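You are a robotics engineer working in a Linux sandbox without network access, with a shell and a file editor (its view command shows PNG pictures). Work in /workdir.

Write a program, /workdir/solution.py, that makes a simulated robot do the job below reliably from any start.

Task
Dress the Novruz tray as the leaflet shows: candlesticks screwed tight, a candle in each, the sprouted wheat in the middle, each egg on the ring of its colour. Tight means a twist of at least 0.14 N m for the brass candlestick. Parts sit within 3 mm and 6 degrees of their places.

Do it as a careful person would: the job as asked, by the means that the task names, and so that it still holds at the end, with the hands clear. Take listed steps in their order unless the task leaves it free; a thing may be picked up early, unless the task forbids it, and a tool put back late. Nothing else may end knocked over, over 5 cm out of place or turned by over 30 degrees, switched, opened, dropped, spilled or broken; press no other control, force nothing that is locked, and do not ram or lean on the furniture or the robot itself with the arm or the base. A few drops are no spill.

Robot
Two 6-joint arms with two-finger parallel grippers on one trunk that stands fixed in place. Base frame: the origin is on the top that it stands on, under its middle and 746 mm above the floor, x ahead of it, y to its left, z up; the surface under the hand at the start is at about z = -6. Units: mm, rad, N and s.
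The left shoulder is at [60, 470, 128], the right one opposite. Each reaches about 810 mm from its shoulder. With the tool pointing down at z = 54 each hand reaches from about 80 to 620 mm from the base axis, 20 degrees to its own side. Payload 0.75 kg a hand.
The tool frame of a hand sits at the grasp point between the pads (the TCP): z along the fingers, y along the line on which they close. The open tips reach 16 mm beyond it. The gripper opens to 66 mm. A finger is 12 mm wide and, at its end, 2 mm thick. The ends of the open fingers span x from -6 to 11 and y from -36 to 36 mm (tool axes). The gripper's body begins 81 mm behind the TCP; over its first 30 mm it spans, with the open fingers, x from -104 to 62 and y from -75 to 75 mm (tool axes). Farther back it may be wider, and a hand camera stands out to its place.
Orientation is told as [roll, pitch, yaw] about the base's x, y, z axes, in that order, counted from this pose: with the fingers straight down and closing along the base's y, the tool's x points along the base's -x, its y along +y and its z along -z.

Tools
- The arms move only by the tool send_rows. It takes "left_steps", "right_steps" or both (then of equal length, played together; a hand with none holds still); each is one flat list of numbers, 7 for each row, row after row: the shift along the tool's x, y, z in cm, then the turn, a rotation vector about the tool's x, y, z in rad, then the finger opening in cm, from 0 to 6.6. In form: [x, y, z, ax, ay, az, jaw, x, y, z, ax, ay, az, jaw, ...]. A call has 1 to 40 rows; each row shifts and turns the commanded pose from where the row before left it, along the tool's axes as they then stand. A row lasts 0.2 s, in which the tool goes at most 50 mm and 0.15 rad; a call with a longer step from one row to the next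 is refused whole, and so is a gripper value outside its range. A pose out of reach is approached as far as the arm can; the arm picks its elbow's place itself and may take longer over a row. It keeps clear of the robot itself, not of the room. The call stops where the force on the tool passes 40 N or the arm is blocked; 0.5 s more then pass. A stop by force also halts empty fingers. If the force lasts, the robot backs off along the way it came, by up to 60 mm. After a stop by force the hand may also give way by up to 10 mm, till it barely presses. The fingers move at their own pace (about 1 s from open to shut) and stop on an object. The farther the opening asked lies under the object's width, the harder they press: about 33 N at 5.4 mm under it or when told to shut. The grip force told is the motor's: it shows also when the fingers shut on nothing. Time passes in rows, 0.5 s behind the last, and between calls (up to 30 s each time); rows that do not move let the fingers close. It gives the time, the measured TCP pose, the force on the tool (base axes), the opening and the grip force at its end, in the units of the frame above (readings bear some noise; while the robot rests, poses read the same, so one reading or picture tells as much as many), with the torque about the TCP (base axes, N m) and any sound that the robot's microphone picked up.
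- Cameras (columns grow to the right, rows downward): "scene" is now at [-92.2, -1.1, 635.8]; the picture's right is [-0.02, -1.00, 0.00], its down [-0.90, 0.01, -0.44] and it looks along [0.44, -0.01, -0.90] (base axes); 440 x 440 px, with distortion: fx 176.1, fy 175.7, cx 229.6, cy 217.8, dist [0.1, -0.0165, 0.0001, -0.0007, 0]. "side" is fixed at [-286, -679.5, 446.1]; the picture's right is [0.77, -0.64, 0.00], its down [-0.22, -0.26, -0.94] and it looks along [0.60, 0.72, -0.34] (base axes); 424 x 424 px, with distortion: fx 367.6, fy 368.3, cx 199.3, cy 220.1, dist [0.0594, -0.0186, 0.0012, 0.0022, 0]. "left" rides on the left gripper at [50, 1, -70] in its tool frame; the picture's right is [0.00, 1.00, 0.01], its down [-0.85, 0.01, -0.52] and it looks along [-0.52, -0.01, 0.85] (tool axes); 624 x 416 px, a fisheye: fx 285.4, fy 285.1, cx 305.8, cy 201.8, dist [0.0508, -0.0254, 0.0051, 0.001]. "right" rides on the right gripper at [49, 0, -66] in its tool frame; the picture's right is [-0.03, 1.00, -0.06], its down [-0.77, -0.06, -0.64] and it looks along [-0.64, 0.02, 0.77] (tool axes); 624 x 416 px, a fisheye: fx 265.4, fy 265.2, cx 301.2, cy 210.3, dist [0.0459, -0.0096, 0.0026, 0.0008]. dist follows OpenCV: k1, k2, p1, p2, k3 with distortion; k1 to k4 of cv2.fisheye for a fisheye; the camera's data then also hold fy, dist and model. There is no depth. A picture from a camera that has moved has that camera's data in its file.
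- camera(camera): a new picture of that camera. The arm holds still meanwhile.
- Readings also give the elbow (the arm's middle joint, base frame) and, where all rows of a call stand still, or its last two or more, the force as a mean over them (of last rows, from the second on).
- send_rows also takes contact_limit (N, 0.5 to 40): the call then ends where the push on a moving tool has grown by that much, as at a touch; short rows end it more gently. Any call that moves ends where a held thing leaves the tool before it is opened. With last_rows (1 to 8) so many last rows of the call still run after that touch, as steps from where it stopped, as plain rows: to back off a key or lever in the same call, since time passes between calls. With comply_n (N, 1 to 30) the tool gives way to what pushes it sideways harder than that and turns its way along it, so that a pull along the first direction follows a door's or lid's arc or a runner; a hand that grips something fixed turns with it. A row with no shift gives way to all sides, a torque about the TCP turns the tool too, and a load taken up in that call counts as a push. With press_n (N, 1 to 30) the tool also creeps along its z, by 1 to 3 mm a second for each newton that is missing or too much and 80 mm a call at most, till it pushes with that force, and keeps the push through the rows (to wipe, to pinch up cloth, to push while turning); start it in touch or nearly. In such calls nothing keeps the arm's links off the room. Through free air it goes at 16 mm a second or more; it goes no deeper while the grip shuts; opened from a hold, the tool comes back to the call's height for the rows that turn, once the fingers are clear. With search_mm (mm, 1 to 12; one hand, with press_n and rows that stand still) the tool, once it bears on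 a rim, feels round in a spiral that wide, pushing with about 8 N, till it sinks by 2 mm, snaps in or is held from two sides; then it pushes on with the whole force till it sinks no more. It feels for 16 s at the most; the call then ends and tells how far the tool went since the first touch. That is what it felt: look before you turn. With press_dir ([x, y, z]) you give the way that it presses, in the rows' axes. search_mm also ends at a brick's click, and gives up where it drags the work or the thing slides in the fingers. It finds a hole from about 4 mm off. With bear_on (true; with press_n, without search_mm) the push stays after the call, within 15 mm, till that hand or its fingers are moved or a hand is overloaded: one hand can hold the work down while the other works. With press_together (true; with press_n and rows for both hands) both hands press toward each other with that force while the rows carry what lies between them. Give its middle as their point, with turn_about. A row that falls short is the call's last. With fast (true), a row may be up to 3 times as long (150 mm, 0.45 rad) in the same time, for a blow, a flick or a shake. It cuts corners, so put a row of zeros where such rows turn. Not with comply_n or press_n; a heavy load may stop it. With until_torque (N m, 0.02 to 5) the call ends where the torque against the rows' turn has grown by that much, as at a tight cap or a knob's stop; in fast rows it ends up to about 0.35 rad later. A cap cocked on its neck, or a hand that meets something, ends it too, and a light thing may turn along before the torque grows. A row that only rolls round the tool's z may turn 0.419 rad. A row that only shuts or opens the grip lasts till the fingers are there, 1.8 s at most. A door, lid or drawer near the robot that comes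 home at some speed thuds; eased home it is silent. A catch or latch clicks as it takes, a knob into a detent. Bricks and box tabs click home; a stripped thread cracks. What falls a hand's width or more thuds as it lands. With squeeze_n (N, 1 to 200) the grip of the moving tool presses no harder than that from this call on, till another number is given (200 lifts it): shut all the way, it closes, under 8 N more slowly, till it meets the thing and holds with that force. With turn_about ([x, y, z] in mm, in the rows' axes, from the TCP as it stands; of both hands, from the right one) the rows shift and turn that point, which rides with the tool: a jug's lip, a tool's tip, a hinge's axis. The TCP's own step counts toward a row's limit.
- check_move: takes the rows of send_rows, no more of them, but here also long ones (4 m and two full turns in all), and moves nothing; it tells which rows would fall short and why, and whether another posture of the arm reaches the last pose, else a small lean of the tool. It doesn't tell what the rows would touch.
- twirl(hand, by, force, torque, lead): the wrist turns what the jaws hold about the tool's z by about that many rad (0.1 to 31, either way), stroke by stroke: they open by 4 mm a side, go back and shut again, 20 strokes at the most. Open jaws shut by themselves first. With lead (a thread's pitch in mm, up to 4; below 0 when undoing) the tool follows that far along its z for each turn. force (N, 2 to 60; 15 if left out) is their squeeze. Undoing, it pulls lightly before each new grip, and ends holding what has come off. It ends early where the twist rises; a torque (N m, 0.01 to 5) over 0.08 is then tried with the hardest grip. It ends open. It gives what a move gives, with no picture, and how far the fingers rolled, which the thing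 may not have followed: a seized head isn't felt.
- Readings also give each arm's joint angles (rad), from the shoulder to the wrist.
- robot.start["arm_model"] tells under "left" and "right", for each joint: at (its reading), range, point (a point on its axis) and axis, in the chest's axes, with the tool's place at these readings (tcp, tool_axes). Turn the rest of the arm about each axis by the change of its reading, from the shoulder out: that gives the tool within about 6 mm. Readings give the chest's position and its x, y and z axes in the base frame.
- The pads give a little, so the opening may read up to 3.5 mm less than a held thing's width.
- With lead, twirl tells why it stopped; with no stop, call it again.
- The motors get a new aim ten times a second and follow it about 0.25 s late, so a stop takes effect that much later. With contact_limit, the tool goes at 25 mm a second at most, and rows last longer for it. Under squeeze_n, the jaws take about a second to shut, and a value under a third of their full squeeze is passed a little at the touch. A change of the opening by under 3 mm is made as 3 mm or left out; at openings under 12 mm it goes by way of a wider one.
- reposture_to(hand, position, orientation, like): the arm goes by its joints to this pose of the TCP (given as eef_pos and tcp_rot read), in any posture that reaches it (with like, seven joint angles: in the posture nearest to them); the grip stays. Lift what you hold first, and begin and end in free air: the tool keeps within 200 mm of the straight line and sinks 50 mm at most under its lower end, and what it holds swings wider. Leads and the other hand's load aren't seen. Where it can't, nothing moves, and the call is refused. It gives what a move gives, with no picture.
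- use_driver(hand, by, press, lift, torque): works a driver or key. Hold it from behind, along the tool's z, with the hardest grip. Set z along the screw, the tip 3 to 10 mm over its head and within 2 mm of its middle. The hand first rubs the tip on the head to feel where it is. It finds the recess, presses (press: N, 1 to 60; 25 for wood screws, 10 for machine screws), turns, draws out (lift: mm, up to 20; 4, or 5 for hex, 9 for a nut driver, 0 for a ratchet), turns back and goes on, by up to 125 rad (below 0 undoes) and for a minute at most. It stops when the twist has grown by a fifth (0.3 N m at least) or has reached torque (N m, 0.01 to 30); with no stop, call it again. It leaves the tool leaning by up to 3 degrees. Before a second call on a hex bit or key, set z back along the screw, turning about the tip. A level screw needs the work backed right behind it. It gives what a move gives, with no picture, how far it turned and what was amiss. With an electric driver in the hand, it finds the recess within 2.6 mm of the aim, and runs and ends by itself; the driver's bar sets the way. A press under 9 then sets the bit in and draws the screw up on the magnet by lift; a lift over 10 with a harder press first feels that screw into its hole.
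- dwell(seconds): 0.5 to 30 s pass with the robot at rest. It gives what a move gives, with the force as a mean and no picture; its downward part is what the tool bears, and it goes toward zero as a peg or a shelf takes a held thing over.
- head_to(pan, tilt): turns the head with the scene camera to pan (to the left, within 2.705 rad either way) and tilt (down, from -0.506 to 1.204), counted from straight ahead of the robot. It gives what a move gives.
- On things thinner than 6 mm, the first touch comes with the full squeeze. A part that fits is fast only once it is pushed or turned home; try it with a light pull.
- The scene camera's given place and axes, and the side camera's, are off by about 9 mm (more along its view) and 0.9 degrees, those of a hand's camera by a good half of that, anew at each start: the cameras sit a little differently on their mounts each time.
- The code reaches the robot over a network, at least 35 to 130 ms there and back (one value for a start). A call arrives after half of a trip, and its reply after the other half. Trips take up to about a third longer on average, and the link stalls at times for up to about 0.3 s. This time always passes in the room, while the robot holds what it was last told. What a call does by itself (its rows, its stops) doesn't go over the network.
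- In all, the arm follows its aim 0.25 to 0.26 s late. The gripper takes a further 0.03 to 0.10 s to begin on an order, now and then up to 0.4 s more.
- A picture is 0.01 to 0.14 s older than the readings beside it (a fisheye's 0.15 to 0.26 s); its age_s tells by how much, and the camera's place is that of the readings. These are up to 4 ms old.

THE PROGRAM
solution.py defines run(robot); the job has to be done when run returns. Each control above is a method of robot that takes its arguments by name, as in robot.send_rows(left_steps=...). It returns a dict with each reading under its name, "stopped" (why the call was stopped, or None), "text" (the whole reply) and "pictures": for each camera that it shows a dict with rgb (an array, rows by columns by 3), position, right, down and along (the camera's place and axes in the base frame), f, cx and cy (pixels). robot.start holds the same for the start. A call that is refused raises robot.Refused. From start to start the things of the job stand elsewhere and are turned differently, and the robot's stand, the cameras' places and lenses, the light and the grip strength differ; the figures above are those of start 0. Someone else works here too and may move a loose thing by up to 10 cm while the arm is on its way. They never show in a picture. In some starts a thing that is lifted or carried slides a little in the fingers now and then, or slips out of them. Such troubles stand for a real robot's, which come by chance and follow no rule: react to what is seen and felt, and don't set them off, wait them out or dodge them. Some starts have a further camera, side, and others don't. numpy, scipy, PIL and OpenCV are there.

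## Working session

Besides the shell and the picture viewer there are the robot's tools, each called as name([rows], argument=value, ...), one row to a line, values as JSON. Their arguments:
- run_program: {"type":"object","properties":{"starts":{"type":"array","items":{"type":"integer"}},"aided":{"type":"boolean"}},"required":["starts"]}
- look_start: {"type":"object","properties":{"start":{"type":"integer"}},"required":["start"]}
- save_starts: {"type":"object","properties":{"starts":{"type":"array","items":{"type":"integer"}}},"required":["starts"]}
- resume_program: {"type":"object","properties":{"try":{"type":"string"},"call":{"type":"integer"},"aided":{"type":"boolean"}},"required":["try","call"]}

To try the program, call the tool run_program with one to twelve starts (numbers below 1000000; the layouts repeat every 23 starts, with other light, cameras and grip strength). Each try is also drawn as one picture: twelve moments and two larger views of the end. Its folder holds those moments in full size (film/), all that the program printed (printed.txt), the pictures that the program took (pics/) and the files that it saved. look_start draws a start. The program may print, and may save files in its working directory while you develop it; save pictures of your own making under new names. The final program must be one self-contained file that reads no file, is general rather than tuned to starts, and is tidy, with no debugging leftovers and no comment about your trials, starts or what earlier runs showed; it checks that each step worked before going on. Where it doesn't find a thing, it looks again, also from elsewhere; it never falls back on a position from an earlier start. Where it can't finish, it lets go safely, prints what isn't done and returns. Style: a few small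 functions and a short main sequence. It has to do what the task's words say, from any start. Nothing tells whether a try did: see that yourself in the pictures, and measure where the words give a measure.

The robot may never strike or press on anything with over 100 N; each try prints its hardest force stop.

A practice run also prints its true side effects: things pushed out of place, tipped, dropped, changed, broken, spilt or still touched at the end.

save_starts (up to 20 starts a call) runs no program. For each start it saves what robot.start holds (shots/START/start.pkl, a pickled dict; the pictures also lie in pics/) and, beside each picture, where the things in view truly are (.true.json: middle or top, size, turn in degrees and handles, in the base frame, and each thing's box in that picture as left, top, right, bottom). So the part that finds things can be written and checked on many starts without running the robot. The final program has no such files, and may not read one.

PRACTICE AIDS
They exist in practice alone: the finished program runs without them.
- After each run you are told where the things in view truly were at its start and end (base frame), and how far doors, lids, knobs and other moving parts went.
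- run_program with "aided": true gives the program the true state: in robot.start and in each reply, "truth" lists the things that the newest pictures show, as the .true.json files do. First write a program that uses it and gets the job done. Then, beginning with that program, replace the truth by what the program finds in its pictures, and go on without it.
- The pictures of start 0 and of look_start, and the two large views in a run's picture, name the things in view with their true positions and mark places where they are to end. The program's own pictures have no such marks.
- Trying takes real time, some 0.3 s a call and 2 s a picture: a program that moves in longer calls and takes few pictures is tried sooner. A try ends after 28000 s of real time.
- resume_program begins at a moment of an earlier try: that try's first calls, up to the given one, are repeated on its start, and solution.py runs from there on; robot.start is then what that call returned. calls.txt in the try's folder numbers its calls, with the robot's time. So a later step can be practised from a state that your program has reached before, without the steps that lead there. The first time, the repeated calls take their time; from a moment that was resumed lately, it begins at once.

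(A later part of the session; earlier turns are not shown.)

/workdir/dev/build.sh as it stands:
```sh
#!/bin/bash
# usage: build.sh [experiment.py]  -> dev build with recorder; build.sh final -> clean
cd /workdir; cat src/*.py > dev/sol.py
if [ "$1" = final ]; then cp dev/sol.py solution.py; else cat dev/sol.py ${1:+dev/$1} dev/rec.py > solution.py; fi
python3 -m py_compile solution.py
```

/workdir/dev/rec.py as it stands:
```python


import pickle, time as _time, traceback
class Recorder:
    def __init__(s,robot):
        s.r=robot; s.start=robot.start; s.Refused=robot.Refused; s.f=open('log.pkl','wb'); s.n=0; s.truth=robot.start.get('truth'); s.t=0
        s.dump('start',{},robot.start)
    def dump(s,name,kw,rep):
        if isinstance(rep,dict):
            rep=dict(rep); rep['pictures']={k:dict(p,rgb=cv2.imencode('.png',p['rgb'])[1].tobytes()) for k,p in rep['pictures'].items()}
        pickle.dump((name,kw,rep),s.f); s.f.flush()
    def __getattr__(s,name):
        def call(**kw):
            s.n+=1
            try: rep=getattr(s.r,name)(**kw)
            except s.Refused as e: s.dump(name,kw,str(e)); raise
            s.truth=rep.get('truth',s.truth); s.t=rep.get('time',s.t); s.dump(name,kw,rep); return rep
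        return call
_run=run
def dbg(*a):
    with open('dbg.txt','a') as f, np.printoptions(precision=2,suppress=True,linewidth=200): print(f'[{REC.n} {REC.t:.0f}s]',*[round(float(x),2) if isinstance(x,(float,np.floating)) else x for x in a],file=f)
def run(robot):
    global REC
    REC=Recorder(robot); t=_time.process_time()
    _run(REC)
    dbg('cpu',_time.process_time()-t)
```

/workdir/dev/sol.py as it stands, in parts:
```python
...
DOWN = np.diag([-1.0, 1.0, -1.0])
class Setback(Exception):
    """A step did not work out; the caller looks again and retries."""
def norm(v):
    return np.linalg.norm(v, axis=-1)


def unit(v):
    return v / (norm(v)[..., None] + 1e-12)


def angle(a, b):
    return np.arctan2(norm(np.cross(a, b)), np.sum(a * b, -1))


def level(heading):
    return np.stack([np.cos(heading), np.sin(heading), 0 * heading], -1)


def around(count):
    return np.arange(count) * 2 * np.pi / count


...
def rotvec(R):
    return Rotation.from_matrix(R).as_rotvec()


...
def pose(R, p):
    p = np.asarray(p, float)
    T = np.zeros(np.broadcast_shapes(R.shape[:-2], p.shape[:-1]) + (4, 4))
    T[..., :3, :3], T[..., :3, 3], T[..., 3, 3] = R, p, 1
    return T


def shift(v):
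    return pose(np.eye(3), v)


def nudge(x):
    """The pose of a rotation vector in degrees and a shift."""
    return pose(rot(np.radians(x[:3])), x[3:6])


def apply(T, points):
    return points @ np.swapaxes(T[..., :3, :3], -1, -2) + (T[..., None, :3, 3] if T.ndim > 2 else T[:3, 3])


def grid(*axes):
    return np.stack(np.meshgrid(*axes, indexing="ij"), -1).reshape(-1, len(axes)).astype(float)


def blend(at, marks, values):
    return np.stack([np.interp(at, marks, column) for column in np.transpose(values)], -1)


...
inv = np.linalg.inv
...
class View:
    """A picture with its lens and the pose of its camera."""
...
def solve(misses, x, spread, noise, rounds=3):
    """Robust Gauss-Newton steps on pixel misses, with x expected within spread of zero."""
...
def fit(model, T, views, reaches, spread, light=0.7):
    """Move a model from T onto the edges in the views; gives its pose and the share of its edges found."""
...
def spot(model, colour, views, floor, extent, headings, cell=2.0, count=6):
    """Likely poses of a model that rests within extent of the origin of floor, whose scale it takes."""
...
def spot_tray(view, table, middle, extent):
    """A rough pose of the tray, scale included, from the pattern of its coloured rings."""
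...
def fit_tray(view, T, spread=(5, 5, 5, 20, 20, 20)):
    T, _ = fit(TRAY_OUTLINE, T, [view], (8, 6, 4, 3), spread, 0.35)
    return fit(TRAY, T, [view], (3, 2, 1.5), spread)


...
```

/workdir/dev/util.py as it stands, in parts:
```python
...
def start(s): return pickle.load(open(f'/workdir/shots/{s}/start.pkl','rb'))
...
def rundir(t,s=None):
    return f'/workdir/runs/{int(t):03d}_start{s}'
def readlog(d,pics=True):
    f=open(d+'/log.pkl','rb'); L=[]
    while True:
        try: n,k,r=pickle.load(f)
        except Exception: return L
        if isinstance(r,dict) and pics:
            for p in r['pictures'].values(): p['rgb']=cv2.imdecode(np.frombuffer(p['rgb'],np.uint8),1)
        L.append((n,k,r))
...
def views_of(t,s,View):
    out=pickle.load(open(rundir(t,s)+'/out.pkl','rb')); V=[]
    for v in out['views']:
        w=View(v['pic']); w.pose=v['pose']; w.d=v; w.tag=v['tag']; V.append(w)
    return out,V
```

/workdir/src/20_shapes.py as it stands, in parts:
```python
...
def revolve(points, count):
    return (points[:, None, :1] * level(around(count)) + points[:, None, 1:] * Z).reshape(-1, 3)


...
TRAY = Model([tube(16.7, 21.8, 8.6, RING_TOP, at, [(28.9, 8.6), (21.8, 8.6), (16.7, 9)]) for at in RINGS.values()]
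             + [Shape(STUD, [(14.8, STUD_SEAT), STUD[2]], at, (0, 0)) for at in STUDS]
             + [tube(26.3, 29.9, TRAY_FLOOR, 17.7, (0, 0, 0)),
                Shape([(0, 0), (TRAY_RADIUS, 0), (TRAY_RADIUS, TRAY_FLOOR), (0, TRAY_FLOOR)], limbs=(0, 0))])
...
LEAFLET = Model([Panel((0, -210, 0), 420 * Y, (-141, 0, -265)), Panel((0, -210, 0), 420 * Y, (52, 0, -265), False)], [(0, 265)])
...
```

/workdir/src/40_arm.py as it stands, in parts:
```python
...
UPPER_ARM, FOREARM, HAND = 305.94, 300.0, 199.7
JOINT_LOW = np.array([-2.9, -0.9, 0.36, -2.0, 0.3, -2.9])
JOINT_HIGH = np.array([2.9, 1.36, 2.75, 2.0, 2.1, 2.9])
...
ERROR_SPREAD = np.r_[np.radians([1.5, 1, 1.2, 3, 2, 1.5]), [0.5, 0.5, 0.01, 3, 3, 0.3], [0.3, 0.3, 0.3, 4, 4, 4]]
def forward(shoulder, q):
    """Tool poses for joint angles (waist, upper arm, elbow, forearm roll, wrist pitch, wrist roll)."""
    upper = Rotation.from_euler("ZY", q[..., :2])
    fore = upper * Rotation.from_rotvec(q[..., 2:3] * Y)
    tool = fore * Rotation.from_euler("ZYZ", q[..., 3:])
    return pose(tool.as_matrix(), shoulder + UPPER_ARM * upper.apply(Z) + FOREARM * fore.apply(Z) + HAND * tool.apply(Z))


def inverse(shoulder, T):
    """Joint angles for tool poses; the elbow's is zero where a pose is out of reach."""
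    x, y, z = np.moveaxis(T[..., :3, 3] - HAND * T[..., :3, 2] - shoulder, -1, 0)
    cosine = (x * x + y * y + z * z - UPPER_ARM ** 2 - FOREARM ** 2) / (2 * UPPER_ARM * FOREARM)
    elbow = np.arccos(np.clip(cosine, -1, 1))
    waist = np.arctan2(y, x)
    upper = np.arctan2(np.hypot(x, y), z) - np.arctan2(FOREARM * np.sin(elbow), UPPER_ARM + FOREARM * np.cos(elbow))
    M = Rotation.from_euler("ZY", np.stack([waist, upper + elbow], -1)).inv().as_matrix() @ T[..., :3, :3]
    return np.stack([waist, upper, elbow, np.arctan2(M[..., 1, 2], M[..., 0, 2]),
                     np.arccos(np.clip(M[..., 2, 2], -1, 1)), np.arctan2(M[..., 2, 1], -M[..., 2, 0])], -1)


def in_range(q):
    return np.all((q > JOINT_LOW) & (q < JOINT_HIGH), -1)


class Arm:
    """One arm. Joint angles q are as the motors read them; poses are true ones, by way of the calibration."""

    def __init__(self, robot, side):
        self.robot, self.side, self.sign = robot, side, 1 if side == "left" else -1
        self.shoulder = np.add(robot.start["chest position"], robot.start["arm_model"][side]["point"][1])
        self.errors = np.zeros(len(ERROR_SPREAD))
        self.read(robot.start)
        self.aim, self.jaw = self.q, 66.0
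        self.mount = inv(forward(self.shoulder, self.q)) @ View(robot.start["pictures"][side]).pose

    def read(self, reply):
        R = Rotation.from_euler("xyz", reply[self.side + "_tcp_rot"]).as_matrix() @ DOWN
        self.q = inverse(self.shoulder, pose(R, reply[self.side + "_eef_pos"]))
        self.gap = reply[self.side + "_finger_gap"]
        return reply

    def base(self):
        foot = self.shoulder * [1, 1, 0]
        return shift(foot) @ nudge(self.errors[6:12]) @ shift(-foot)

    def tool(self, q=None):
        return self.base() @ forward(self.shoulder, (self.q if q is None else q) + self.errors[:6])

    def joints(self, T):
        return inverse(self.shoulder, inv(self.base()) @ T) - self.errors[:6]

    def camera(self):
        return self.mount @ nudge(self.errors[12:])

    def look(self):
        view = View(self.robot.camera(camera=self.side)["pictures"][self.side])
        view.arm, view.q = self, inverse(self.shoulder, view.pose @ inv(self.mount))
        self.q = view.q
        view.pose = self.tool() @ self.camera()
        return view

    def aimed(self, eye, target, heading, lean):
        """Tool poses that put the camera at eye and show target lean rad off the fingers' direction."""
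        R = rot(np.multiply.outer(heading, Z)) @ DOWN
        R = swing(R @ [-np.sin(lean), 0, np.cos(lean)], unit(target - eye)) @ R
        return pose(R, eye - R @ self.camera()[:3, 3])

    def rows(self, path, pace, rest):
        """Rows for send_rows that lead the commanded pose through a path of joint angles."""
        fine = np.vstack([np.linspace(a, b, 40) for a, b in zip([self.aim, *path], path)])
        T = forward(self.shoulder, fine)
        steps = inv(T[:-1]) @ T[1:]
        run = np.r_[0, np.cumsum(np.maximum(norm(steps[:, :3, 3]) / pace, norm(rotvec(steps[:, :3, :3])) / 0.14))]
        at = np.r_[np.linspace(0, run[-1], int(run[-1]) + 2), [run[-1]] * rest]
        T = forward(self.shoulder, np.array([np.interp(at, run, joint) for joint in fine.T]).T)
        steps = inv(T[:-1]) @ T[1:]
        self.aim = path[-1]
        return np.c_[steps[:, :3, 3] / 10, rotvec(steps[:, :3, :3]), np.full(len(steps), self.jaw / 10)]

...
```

```bash
cd /workdir; python3 - <<'E'
p='/workdir/src/40_arm.py'; s=open(p).read()
s=s.replace('''def inverse(shoulder, T):
    """Joint angles for tool poses; the elbow's is zero where a pose is out of reach."""''','''def inverse(shoulder, T, bend=0.0):
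    """Joint angles for tool poses; where one is out of reach, the elbow's angle is bend."""''').replace("np.clip(cosine, -1, 1)","np.clip(cosine, -1, np.cos(bend))")
s=s.replace("inverse(self.shoulder, inv(self.base()) @ T) - self.errors[:6]","inverse(self.shoulder, inv(self.base()) @ T, 0.34 + self.errors[2]) - self.errors[:6]")
s=s.replace("        self.aim, self.jaw = self.q, 66.0\n","""        self.aim, self.adrift, self.jaw, self.load = self.q, True, 66.0, np.zeros((0, 3))
        self.way, self.trim = np.ones(6), np.zeros(6)
""")
s=s.replace('''class Arm:''','''def hand_points(gap):
    """Points on the hand, in the tool frame."""
    sections = [(-22, 24, 33), (-26, 33, 33), (-21, 25, 29), (-8, 14, 10), (-2, 8.5, 2)]
    heights = [16, 12, 7, 1, -6, -15, -26, -38, -50, -65]
    finger = np.vstack([grid([low, (low + high) / 2, high], gap / 2 + np.linspace(0, thick, 2 + int(thick / 20)), [z])
                        for z, (low, high, thick) in zip(heights, blend(heights, [-81, -50, -38, 0, 16], sections))])
    rail = grid([-30, -15, 0, 15, 30], np.linspace(-75, 75, 11), [-81, -107])
    bracket = np.vstack([grid([x], [-23, 0, 23], [z]) for x, z in
                         [(-46, -90), (-61, -90), (-76, -90), (-92, -90), (-112, -100), (-122, -122), (-95, -150)]])
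    wrist = revolve(grid([42], np.linspace(-230, -125, 6)), 12)
    return np.vstack([finger, finger * [1, -1, 1], rail, bracket, grid([38, 50, 62], [-8, 8], [-70, -93]), wrist])


def lead(q, way):
    """How far the aim of the soft, sticky joints has to run ahead of q while they move that way."""
    far = (UPPER_ARM * np.sin(q[..., 1:2]) + FOREARM * np.sin(q[..., 1:2] + q[..., 2:3]) - 250) / 290
    sag = [0, -8, -8.5, 1, -1, 0] + far * [0, -14.5, 0, 0, 0, 0]
    friction = [4.5, 5.5, 7.5, 4, 2.5, 3.5] + far.clip(0) * [0, 7.5, 0, 0, 0, 0]
    return (sag + way * friction) / 1000


class Arm:''')
a=s.index('    def look(self)'); b=s.index('    def aimed')
s=s[:a]+'''    def outline(self, q, gap):
        """Points on the hand, its load and the forearm, for rows of joint angles."""
        T = self.tool(q)
        along = Rotation.from_euler("ZY", np.c_[q[:, 0], q[:, 1] + q[:, 2]]).as_matrix()
        forearm = apply(pose(along, T[:, :3, 3] - HAND * T[:, :3, 2]), grid([28], [-28, 0, 28], np.arange(-180, 0, 20)))
        return np.concatenate([apply(T, np.vstack([hand_points(gap), self.load])), forearm], 1)

    def look(self):
        """A picture by the hand's camera, taken once the arm has come to rest."""
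        for _ in range(4):
            view = View(self.robot.camera(camera=self.side)["pictures"][self.side])
            before, self.q = self.q, inverse(self.shoulder, view.pose @ inv(self.mount))
            dbg('creep', (self.q - before) * 1000)
            if abs(self.q - before).max() < 0.003:
                break
        view.arm, view.q, view.pose = self, self.q, self.tool() @ self.camera()
        return view

'''+s[b:]
a=s.index('    def rows(')
s=s[:a]+'''    def line(self, q, step):
        """Joint angles along a straight shift of the tool from q."""
        return self.joints(shift(np.linspace(0, step, 3 + int(norm(step) / 25))) @ self.tool(q))

    def rows(self, path, pace, rest):
        """Rows for send_rows that ease the arm along a path of joint angles, pace mm a row at most."""
        aims = [self.aim]
        for a, b in zip([self.q, *path], path):
            self.way = np.where(abs(b - a) > 0.0015, np.sign(b - a), self.way)
            q = np.linspace(a, b, 30)
            aims += list(q + lead(q, self.way) + self.trim)
        T = forward(self.shoulder, np.array(aims))
        steps = inv(T[:-1]) @ T[1:]
        run = np.r_[0, np.cumsum(np.maximum(norm(steps[:, :3, 3]) / pace, norm(rotvec(steps[:, :3, :3])) / 0.14))]
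        speeds = np.array([0.2])
        while speeds.sum() < run[-1]:
            ramp = np.minimum(0.2 + 0.4 * np.arange(len(speeds) + 1), 1)
            speeds = np.minimum(ramp, ramp[::-1])
        T = forward(self.shoulder, blend(np.r_[0, np.cumsum(speeds) / speeds.sum(), [1] * rest] * run[-1], run, aims))
        steps = inv(T[:-1]) @ T[1:]
        self.aim = aims[-1]
        return np.c_[steps[:, :3, 3] / 10, rotvec(steps[:, :3, :3]), np.full(len(steps), self.jaw / 10)]

    def send(self, rows, **options):
        reply = self.read(self.robot.send_rows(**{self.side + "_steps": np.ravel(rows).tolist()}, **options))
        trouble = reply["stopped"] or next((name for name in reply if "out of reach" in name), None)
        if trouble:
            self.aim, self.adrift = self.q, True
        return trouble

    def follow(self, path, pace=46, rest=0):
        rows = self.rows(path, pace, rest)
        for first in range(0, len(rows), 40):
            trouble = self.send(rows[first:first + 40])
            if trouble:
                raise Setback(trouble)
        dbg('LEAD', self.side, len(rows), *np.round(np.r_[self.q, self.aim - self.q, path[-1] - self.q] * 1000, 1), *self.way)

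    def anchor(self):
        """Make sure of the commanded pose again, after calls that shift it by themselves."""
        T = forward(self.shoulder, self.aim)
        orientation = Rotation.from_matrix(T[:3, :3] @ DOWN).as_euler("xyz")
        self.read(self.robot.reposture_to(hand=self.side, position=T[:3, 3].tolist(), orientation=orientation.tolist(),
                                          like=self.readings))
        self.adrift = False
'''
s=s.replace('''        self.gap = reply[self.side + "_finger_gap"]
''','''        self.gap, self.readings = reply[self.side + "_finger_gap"], list(reply[self.side + "_joint angles"])
''')
open(p,'w').write(s)
E
cat > src/45_moving.py <<'E'


# ---------------------------------------------------------------- moving clear of things


class Relief:
    """A height map of all that stands on the table."""

    CELL, CORNER, CELLS = 2.0, np.array([-200, -760]), (500, 760)
    MARGINS = np.float32([-6, -2, 0, 2, 4, 6, 10, 16, 28])

    def __init__(self, points, floor):
        top = np.full(self.CELLS, floor, np.float32)
        np.maximum.at(top, self.cells(points), points[:, 2])
        self.top = cv2.morphologyEx(top, cv2.MORPH_CLOSE, np.ones((3, 3)))
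        layers = []
        for margin in self.MARGINS:
            span = np.arange(-abs(margin), abs(margin) + 1, self.CELL)
            disc = np.uint8(np.hypot(span, span[:, None]) <= abs(margin) + 0.5)
            layers.append((cv2.dilate if margin > 0 else cv2.erode)(self.top, disc))
        self.layers = np.stack(layers, -1)

    def cells(self, points):
        index = np.clip(np.int32((points[..., :2] - self.CORNER) / self.CELL + 0.5), 0, np.subtract(self.CELLS, 1))
        return index[..., 0], index[..., 1]

    def clearance(self, points):
        return np.minimum(np.float32(points[..., 2:]) - self.layers[self.cells(points)], self.MARGINS).max(-1)

    def risk(self, arm, q, gap, room=28):
        """How near the arm comes to things: 0 with room at the fingertips and more further up, 1 at a touch."""
        points = arm.outline(q, gap)
        wanted = np.minimum(room + 0.16 * norm(points[0] - apply(arm.tool(q[0]), 16 * Z)), 28)
        return (1 - np.maximum(self.clearance(points), -12) / wanted).max(1).clip(0)

    def screened(self, eyes, target):
        """The share of the target's surroundings that is hidden from each eye."""
        ends = target + 15 * level(around(5))[:, None] + 8 * Z
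        rays = ends + unit(eyes[:, None, None] - ends) * np.arange(20, 260, 8)[:, None]
        return (rays[..., 2] < self.top[self.cells(rays)]).any(2).mean(1)


def travel(arm, goal, relief, rest=0):
    """Go to joint angles by the shortest way that keeps clear: up, across and down."""
    heights, routes = (0, 30, 70, 130, 220), []
    ups, downs = ([arm.line(q, height * Z) for height in heights] for q in (arm.q, goal))
    share = np.linspace(0, 1, 8 + int(abs(goal - arm.q).max() * 14))[:, None]
    for (rise, up), (fall, down), arch in itertools.product(zip(heights, ups), zip(heights, downs), (0, 0.3)):
        across = up[-1] + share * (down[-1] - up[-1]) + arch * np.sin(np.pi * share) * [0, -1, 0.5, 0, 0, 0]
        path = np.vstack([up[1:], across[1:-1], down[::-1]])
        if not rise + fall or (abs(np.diff(path, axis=0)).max() < 0.6 and path[:, 4].min() > 0.2):
            routes.append(((rise + fall) / 100 + 3 * arch, across, path, len(up) - 1))
    best = (np.inf,)
    for length, across, path, risen in sorted(routes, key=lambda route: route[0]):
        if length < best[0]:
            best = min(best, (length + 12 * relief.risk(arm, across, arm.gap).max(), path, risen), key=lambda route: route[0])
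    dbg('travel', best[0])
    arm.trim *= np.exp(-3 * abs(goal - arm.q).max())
    arm.follow(best[1], rest=rest)


def vantage(arm, target, distance, relief, taken=()):
    """Joint angles for a clear picture of target, from another side than the views already taken."""
    zenith, azimuth, stretch, heading = grid([0.1, 0.3, 0.5, 0.75], around(8), [1, 1.25, 1.6], around(12)).T
    ways = np.sin(zenith)[:, None] * level(azimuth) + np.cos(zenith)[:, None] * Z
    eyes = target + ways * distance * stretch[:, None]
    q = arm.joints(arm.aimed(eyes, target, heading, 0.25))
    cost = 0.5 * abs(q - arm.q).max(1) + 3 * zenith ** 2 + 2 * stretch + 100 * ~in_range(q)
    for view in taken:
        cost += 5 * np.maximum(0.65 - angle(ways, view.pose[:3, 3] - target), 0)
    best = np.argsort(cost)[:400]
    cost = cost[best] + 8 * relief.risk(arm, q[best], arm.gap) + 4 * relief.screened(eyes[best], target)
    return q[best[cost.argmin()]]
E
cat > src/50_calib.py <<'E'


# ---------------------------------------------------------------- calibration

# Camera places: share of the way from shoulder to tray, offset forward, height, turn of the hand.
TRAY_VIEWS = [(0.44, 130, 260, 1.0), (0.84, -60, 320, 0.8), (0.89, -70, 200, 0.8), (0.67, 120, 330, -0.2),
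              (0.93, 60, 190, -0.5), (0.97, 100, 200, -1.8), (0.45, 130, 270, -1.9), (0.45, -30, 320, -0.6)]


def calibrate(arms, sightings, tray):
    """Find the errors of both arms, and the tray's pose and size, from edge matches of the tray."""
    count = len(ERROR_SPREAD)

    def adopt(x):
        arms[0].errors, arms[1].errors = x[:count], x[count:2 * count]
        for match in sightings:
            match.view.pose = match.view.arm.tool(match.view.q) @ match.view.arm.camera()
        return tray @ nudge([0, 0, *x[-5:-1]]) @ np.diag([1 + x[-1]] * 3 + [1])

    def misses(x):
        T = adopt(x)
        return np.concatenate([match.misses(T) for match in sightings])

    x, spread = np.zeros(2 * count + 5), np.r_[ERROR_SPREAD, ERROR_SPREAD, 5, 20, 20, 8, 0.1]
    for noise in (8, 2, 0.5):
        x = solve(misses, x, spread, noise, 2)
    return adopt(x), np.array([np.median(abs(match.misses(adopt(x)))) for match in sightings])


def sight_tray(arm, tray, relief):
    """Picture the tray from all round."""
    middle, sightings = tray[:3, 3], []
    way = (middle - arm.shoulder) * [1, 1, 0]
    for share, ahead, height, turn in TRAY_VIEWS:
        eyes = (arm.shoulder * [1, 1, 0] + unit(way) * share * min(norm(way), 540)
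                + np.cross(Z, unit(way)) * arm.sign * ahead + height * Z + np.outer(range(5), [-25, 0, 20]))
        q = arm.joints(arm.aimed(eyes, middle, np.full(5, np.arctan2(way[1], way[0]) + arm.sign * turn), 0.3))
        for q in q[in_range(q) & (relief.risk(arm, q, arm.gap) == 0)][:1]:
            travel(arm, q, relief, rest=1)
            view = arm.look()
            seen, support = fit_tray(view, spot_tray(view, middle[2], middle, 200))
            dbg('sight', support)
            if support > 0.5:
                sightings.append(view.match(TRAY, seen, 1.5, 0.7))
    return sightings
E
cat > dev/exp4.py <<'E'


def column(x, y, r, h):
    g = grid(*[np.arange(-r, r + 1, 3)] * 2, [h]); return g[norm(g[:, :2]) <= r] + [x, y, 0]
def run(robot):
    arms=[Arm(robot,s) for s in ('left','right')]
    v=View(robot.start['pictures']['scene'])
    tray=spot_tray(v,-5,[290,20],280)
    H=spot(LEAFLET,None,[v],shift([tray[0,3]+350,40,-5]),(220,480),np.radians(np.arange(-15,16,3)),4.,16)
    lf,q=max([fit(LEAFLET,T,[v],(8,6,4,3,2,2),(1,1,5,25,25,12)) for sc,T in H],key=lambda f:f[1]); dbg('leaflet',q,lf[:3,3])
    fixed=[apply(shift(-20*X)@lf,LEAFLET.cloud),column(0,0,45,700),column(60,470,80,400),column(60,-470,80,400)]
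    rel=Relief(np.vstack(fixed+[column(tray[0,3]+80,tray[1,3]-300,160,140)]),45)
    home=lambda a:a.joints(pose(DOWN,[300,a.sign*480,240]))
    for a in arms: travel(a,home(a),rel); a.anchor()
    S=[]
    for a in arms: S+=sight_tray(a,tray,rel); travel(a,home(a),rel)
    tray,res=calibrate(arms,S,tray)
    dbg(tray[:3,3],norm(tray[:3,0])*270,np.degrees(np.arctan2(tray[1,0],tray[0,0])),res,robot.start['truth'][0]); dbg(arms[0].errors); dbg(arms[1].errors)
    out=dict(tray=tray,errors=[a.errors for a in arms],views=[],leaflet=lf)
    def shot(a,tag,**k):
        v=a.look(); out['views'].append(dict(tag=tag,pic=dict(v.lens,rgb=None),call=robot.n,pose=v.pose,tool=a.tool(),side=a.side,gap=a.gap,aim=a.aim,q=a.q,truth=robot.truth,**k)); return v
    for m in S: out['views'].append(dict(tag='tray',pic=m.view.lens,pose=m.view.pose,tool=m.view.arm.tool(m.view.q),side=m.view.arm.side,gap=66,truth=robot.start['truth']))
    p=robot.camera(camera='scene')['pictures']['scene']; out['views'].append(dict(tag='scene',pic=p,pose=View(p).pose,truth=robot.truth))
    things=robot.truth
    for a in arms:
        for x,y in [(130,420),(290,420),(450,400),(450,220),(290,220),(130,200)]:
            travel(a,vantage(a,np.array([x,a.sign*y,0.]),340,rel),rel,rest=1); shot(a,'survey')
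        for t in things:
            n=t['name']
            if not (('dyed' in n and n[0] in 'yb') if a.sign>0 else ('stick' in n or 'pot' in n)): continue
            c=np.array(t['centre']); vs=[]
            for k in range(2):
                travel(a,vantage(a,c,175,rel,vs),rel,rest=1); vs.append(shot(a,n))
        travel(a,home(a),rel)
    pickle.dump(out,open('out.pkl','wb'))
E
python3 - <<'E'
p='/workdir/dev/util.py'; s=open(p).read()
s=s.replace("    for v in out['views']:\n","    L=None\n    for v in out['views']:\n        if v['pic']['rgb'] is None:\n            L=L or readlog(rundir(t,s)); v['pic']=L[v['call']][2]['pictures'][v['side']]\n")
open(p,'w').write(s)
E
dev/build.sh exp4.py
```

```text
(no output)
```

run_program(starts=[15,11], aided=true)

```text
start 15: the program crashed; ended at 64 s after 37 calls; force stops 0; side effects: none; picture: runs/007_start15/film.png
truly, at the start (base frame, mm): copper novruz tray middle [266.0, 1.0, 8.0], turned -98.0 degrees; green dyed egg middle [72.0, 196.0, 18.0], turned 64.0 degrees; blue dyed egg middle [373.0, 337.0, 18.0], turned -151.0 degrees; yellow dyed egg middle [203.0, 389.0, 18.0], turned 68.0 degrees; red dyed egg middle [384.0, 152.0, 19.0], turned 144.0 degrees; red novruz candle middle [343.0, -244.0, 66.0], turned -91.0 degrees; red novruz candle middle [369.0, -279.0, 66.0], turned -14.0 degrees; pot of sprouted wheat middle [234.0, -366.0, 54.0], turned 120.0 degrees; brass candlestick middle [178.0, -200.0, 18.0], turned 102.0 degrees; brass candlestick middle [401.0, -225.0, 18.0], turned -7.0 degrees; leaflet middle [503.0, 61.0, 131.0], turned -87.0 degrees; candle board middle [295.0, -305.0, 15.0], turned -81.0 degrees; egg stand middle [231.0, 259.0, 8.0], turned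 -75.0 degrees; blue jeans middle [298.0, 502.0, 33.0], its own corners (two of the hem, then the upper outer ends) [[460.0, 574.0, 22.0], [313.0, 605.0, 24.0], [206.0, 592.0, 1.0], [270.0, 501.0, 5.0]], the middle of its top edge [211.0, 509.0, 0.0], 24% lying open; yellow t-shirt middle [414.0, -550.0, 34.0], its own corners (two of the hem, then the upper outer ends) [[410.0, -469.0, 0.0], [436.0, -542.0, 0.0], [318.0, -576.0, 0.0], [480.0, -482.0, 1.0]], the middle of its top edge [371.0, -646.0, 0.0], 17% lying open
truly, at the end (base frame, mm): copper novruz tray middle [266.0, 1.0, 8.0], turned -98.0 degrees; green dyed egg middle [72.0, 196.0, 18.0], turned 64.0 degrees; blue dyed egg middle [373.0, 337.0, 18.0], turned -151.0 degrees; yellow dyed egg middle [203.0, 389.0, 18.0], turned 68.0 degrees; red dyed egg middle [384.0, 152.0, 19.0], turned 144.0 degrees; red novruz candle middle [343.0, -244.0, 66.0], turned -91.0 degrees; red novruz candle middle [369.0, -279.0, 66.0], turned -14.0 degrees; pot of sprouted wheat middle [234.0, -366.0, 54.0], turned 120.0 degrees; brass candlestick middle [178.0, -200.0, 18.0], turned 102.0 degrees; brass candlestick middle [401.0, -225.0, 18.0], turned -7.0 degrees; yellow t-shirt middle [414.0, -550.0, 34.0], its own corners (two of the hem, then the upper outer ends) [[410.0, -469.0, 0.0], [436.0, -542.0, 0.0], [318.0, -576.0, 0.0], [480.0, -482.0, 1.0]], the middle of its top edge [371.0, -646.0, 0.0], 17% lying open; candle board middle [295.0, -305.0, 15.0], turned -81.0 degrees; blue jeans middle [298.0, 502.0, 33.0], its own corners (two of the hem, then the upper outer ends) [[460.0, 574.0, 22.0], [313.0, 605.0, 24.0], [206.0, 592.0, 1.0], [270.0, 501.0, 5.0]], the middle of its top edge [211.0, 509.0, 0.0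], 24% lying open; egg stand middle [231.0, 259.0, 8.0], turned -75.0 degrees; spool of red ribbon middle [625.0, -604.0, 32.0], turned -92.0 degrees; tin of metal polish middle [648.0, -437.0, 30.0], turned -120.0 degrees
Traceback (most recent call last):
  File "solution.py", line 708, in run
    _run(REC)
    ~~~~^^^^^
  File "solution.py", line 675, in run
    travel(a,vantage(a,np.array([x,a.sign*y,0.]),340,rel),rel,rest=1); shot(a,'survey')
    ~~~~~~^^^^^^^^^^^^^^^^^^^^^^^^^^^^^^^^^^^^^^^^^^^^^^^^^^^^^^^^^^^
  File "solution.py", line 589, in travel
    arm.follow(best[1], rest=rest)
    ~~~~~~~~~~^^^^^^^^^^^^^^^^^^^^
  File "solution.py", line 521, in follow
    raise Setback(trouble)
<run_path>.Setback: left hand out of reach, approached as far as the arm can

start 11: the program crashed; ended at 94 s after 60 calls; force stops 0; side effects: none; picture: runs/007_start11/film.png
truly, at the start (base frame, mm): copper novruz tray middle [300.0, 12.0, 3.0], turned -103.0 degrees; green dyed egg middle [214.0, 360.0, 14.0], turned 135.0 degrees; blue dyed egg middle [244.0, 160.0, 15.0], turned -55.0 degrees; yellow dyed egg middle [486.0, 283.0, 14.0], turned -168.0 degrees; red dyed egg middle [323.0, 204.0, 23.0], turned -2.0 degrees; red novruz candle middle [380.0, -215.0, 66.0], turned 93.0 degrees; red novruz candle middle [368.0, -252.0, 66.0], turned 55.0 degrees; pot of sprouted wheat middle [390.0, -341.0, 52.0], turned -60.0 degrees; brass candlestick middle [424.0, -183.0, 15.0], turned 1.0 degrees; brass candlestick middle [318.0, -358.0, 22.0], turned -38.0 degrees; candle board middle [323.0, -276.0, 10.0], turned -85.0 degrees; egg stand middle [313.0, 289.0, 3.0], turned -101.0 degrees; leaflet middle [592.0, 78.0, 125.0], turned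 -93.0 degrees; yellow t-shirt middle [402.0, -536.0, 28.0], its own corners (two of the hem, then the upper outer ends) [[408.0, -455.0, -6.0], [425.0, -531.0, -6.0], [304.0, -551.0, -6.0], [476.0, -476.0, -4.0]], the middle of its top edge [348.0, -627.0, -6.0], 17% lying open; tin of metal polish middle [590.0, -456.0, 21.0], turned -77.0 degrees; blue jeans middle [415.0, 522.0, 27.0], its own corners (two of the hem, then the upper outer ends) [[585.0, 574.0, 17.0], [442.0, 622.0, 19.0], [335.0, 623.0, -5.0], [388.0, 525.0, -1.0]], the middle of its top edge [329.0, 539.0, -6.0], 24% lying open
truly, at the end (base frame, mm): copper novruz tray middle [300.0, 12.0, 3.0], turned -103.0 degrees; green dyed egg middle [214.0, 360.0, 14.0], turned 135.0 degrees; blue dyed egg middle [244.0, 160.0, 15.0], turned -55.0 degrees; yellow dyed egg middle [486.0, 283.0, 14.0], turned -168.0 degrees; red dyed egg middle [323.0, 204.0, 23.0], turned -2.0 degrees; red novruz candle middle [380.0, -215.0, 66.0], turned 93.0 degrees; red novruz candle middle [368.0, -252.0, 66.0], turned 55.0 degrees; pot of sprouted wheat middle [390.0, -341.0, 52.0], turned -60.0 degrees; brass candlestick middle [424.0, -183.0, 15.0], turned 1.0 degrees; brass candlestick middle [318.0, -358.0, 22.0], turned -38.0 degrees; blue jeans middle [415.0, 522.0, 27.0], its own corners (two of the hem, then the upper outer ends) [[585.0, 574.0, 17.0], [442.0, 622.0, 19.0], [335.0, 623.0, -5.0], [388.0, 525.0, -1.0]], the middle of its top edge [329.0, 539.0, -6.0], 24% lying open; egg stand middle [313.0, 289.0, 3.0], turned -101.0 degrees; yellow t-shirt middle [402.0, -536.0, 28.0], its own corners (two of the hem, then the upper outer ends) [[408.0, -455.0, -6.0], [425.0, -531.0, -6.0], [304.0, -551.0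, -6.0], [476.0, -476.0, -4.0]], the middle of its top edge [348.0, -627.0, -6.0], 17% lying open; candle board middle [323.0, -276.0, 10.0], turned -85.0 degrees; tin of metal polish middle [590.0, -456.0, 21.0], turned -77.0 degrees
Traceback (most recent call last):
  File "solution.py", line 708, in run
    _run(REC)
    ~~~~^^^^^
  File "solution.py", line 675, in run
    travel(a,vantage(a,np.array([x,a.sign*y,0.]),340,rel),rel,rest=1); shot(a,'survey')
    ~~~~~~^^^^^^^^^^^^^^^^^^^^^^^^^^^^^^^^^^^^^^^^^^^^^^^^^^^^^^^^^^^
  File "solution.py", line 589, in travel
    arm.follow(best[1], rest=rest)
    ~~~~~~~~~~^^^^^^^^^^^^^^^^^^^^
  File "solution.py", line 521, in follow
    raise Setback(trouble)
<run_path>.Setback: right hand out of reach, approached as far as the arm can
```

```bash
cd /workdir/dev; python3 - <<'E'
from util import *
for s in (15,11):
    L=readlog(rundir(7,s),False); r=L[-1][2]; print(r['text'][:900]); print(len(list(L[-1][1].values())[0])//7)
print(L[0][2]['arm_model']['left']['range'])
E
grep -v LEAD ../runs/007_start15/dbg.txt | cut -c1-170 | tail -32
```

```text
time: 63.6
left_eef_pos: [237.3, 383.3, 312.5]
left_tcp_rot: [0.082, 0.4, -0.353]
left_force: [-2.7, 3.4, -3.4]
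left_wrist_torque: [-0.17, -0.09, -0.14]
left_finger_gap: 65.9
left_gripper_force: 0.0
left_joint angles: [0.485, -0.251, 0.0, 1.613, -0.037, 2.189, 0.101]
left_elbow: [44.9, 478.0, 433.1]
left hand out of reach, approached as far as the arm can: row 8 (row 8: joint 5 at its end (1 is at the shoulder); short by 12.0 mm and 0.07 rad)
right_eef_pos: [300.5, -479.2, 238.7]
right_tcp_rot: [-0.002, 0.002, 0.005]
right_force: [5.7, 1.3, 4.3]
right_wrist_torque: [-0.1, 0.17, -0.11]
right_finger_gap: 65.9
right_gripper_force: 0.1
right_joint angles: [-0.038, -0.389, 0.0, 1.925, -0.002, 1.607, -0.044]
right_elbow: [1.0, -467.9, 427.9]
left joints allow a turn about the tool's z of: [3.142, -2.793]
chest position: [0.0, 0.2, 128.0]
chest axes: [[1.0, 0.0, 0.0], [0.0, 1.0, 0.0], [0.0, 0.0
13
time: 94.2
left_eef_pos: [298.8, 479.8, 238.4]
left_tcp_rot: [-0.014, 0.021, -0.011]
left_force: [7.0, 1.0, 4.7]
left_wrist_torque: [-0.07, 0.13, -0.1]
left_finger_gap: 66.1
left_gripper_force: 0.0
left_joint angles: [-0.051, -0.38, 0.0, 1.92, 0.012, 1.625, -0.061]
left_elbow: [4.0, 467.1, 429.0]
right_eef_pos: [250.8, -429.6, 308.6]
right_tcp_rot: [0.033, 0.436, 0.009]
right_force: [-4.4, -2.0, -3.8]
right_wrist_torque: [-0.02, -0.11, 0.12]
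right_finger_gap: 66.1
right_gripper_force: 0.1
right_joint angles: [0.124, -0.253, 0.0, 1.635, 0.101, 2.189, 0.164]
right_elbow: [43.1, -472.0, 432.9]
right hand out of reach, approached as far as the arm can: row 7 (row 7: joint 5 at its end (1 is at the shoulder); short by 17.0 mm and 0.122 rad)
right joints allow a turn about the tool's z of: [2.793, -3.142]
chest position: [0.2, -0.0, 128.1]
chest axes: [[1.0, 0.0, 0.0], [0.0, 1.0, 0.0], [0.0, 0
11
[[-3.05433, 3.05433], [-1.81514, 1.22173], [0.0, 0.0], [0.03491, 3.10669], [-3.05433, 3.05433], [-1.8326, 2.19911], [-3.05433, 3.05433]]
[17 26s] creep [ 0.07  1.61 -2.12  0.06  1.62  0.43]
[17 26s] sight 0.9
[17 26s] travel 0.9
[19 30s] creep [ 2.2  -0.47  0.55 -1.38 -1.59  2.8 ]
[19 30s] sight 0.81
[19 30s] travel 0.7
[20 34s] travel 1.3
[22 38s] creep [ 0.74 -0.94  0.42  0.01 -0.86  0.24]
[22 38s] sight 0.82
[22 38s] travel 0.0
[24 41s] creep [ 0.47 -0.42  0.43 -0.44 -1.03  0.1 ]
[24 41s] sight 0.84
[24 41s] travel 0.0
[26 43s] creep [ 0.6   0.59 -0.77 -0.86  0.6   0.81]
[26 43s] sight 0.86
[26 43s] travel 0.0
[28 46s] creep [ 0.59  0.05  0.5  -0.47 -0.42 -0.13]
[28 46s] sight 0.84
[28 46s] travel 0.0
[30 49s] creep [ 0.   -1.61  1.8   0.56 -1.28 -0.01]
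[30 49s] sight 0.89
[30 49s] travel 0.0
[32 53s] creep [ 0.16  0.05  0.46  0.35  0.31 -0.8 ]
[32 53s] sight 0.87
[32 53s] travel 0.9
[34 56s] creep [ 0.54 -0.45  1.4  -0.26 -0.55  0.62]
[34 56s] sight 0.79
[34 56s] travel 0.7
[35 61s] [266.68  -0.44  -2.85] 256.31 -98.19 [0.34 0.26 0.22 0.24 0.19 0.18 0.34 0.43 0.34 0.26 0.28 0.24 0.25 0.42] {'name': 'copper novruz tray', 'centre': [266.0, 1.0
[35 61s] [ 0.01 -0.   -0.   -0.04 -0.01 -0.01  0.07  0.14  0.   -0.26  1.9  -0.02 -0.01  0.04  0.01  1.55  6.97  8.58]
[35 61s] [-0.03  0.    0.    0.06  0.02  0.01  0.29 -0.31 -0.    0.37 -1.71  0.02  0.21 -0.09 -0.04 -0.64 -4.7   0.3 ]
[36 61s] travel 1.4
```

```bash
cd /workdir; python3 - <<'E'
p='/workdir/src/40_arm.py'; s=open(p).read()
s=s.replace('''        return self.joints(shift(np.linspace(0, step, 3 + int(norm(step) / 25))) @ self.tool(q))''','''        q = self.joints(shift(np.linspace(0, step, 3 + int(norm(step) / 25))) @ self.tool(q))
        return q.clip(JOINT_LOW - 0.04, JOINT_HIGH + 0.04)''').replace("of the tool from q.","of the tool from q, as far as the joints allow.")
open(p,'w').write(s)
E
dev/build.sh exp4.py
```

```text
(no output)
```

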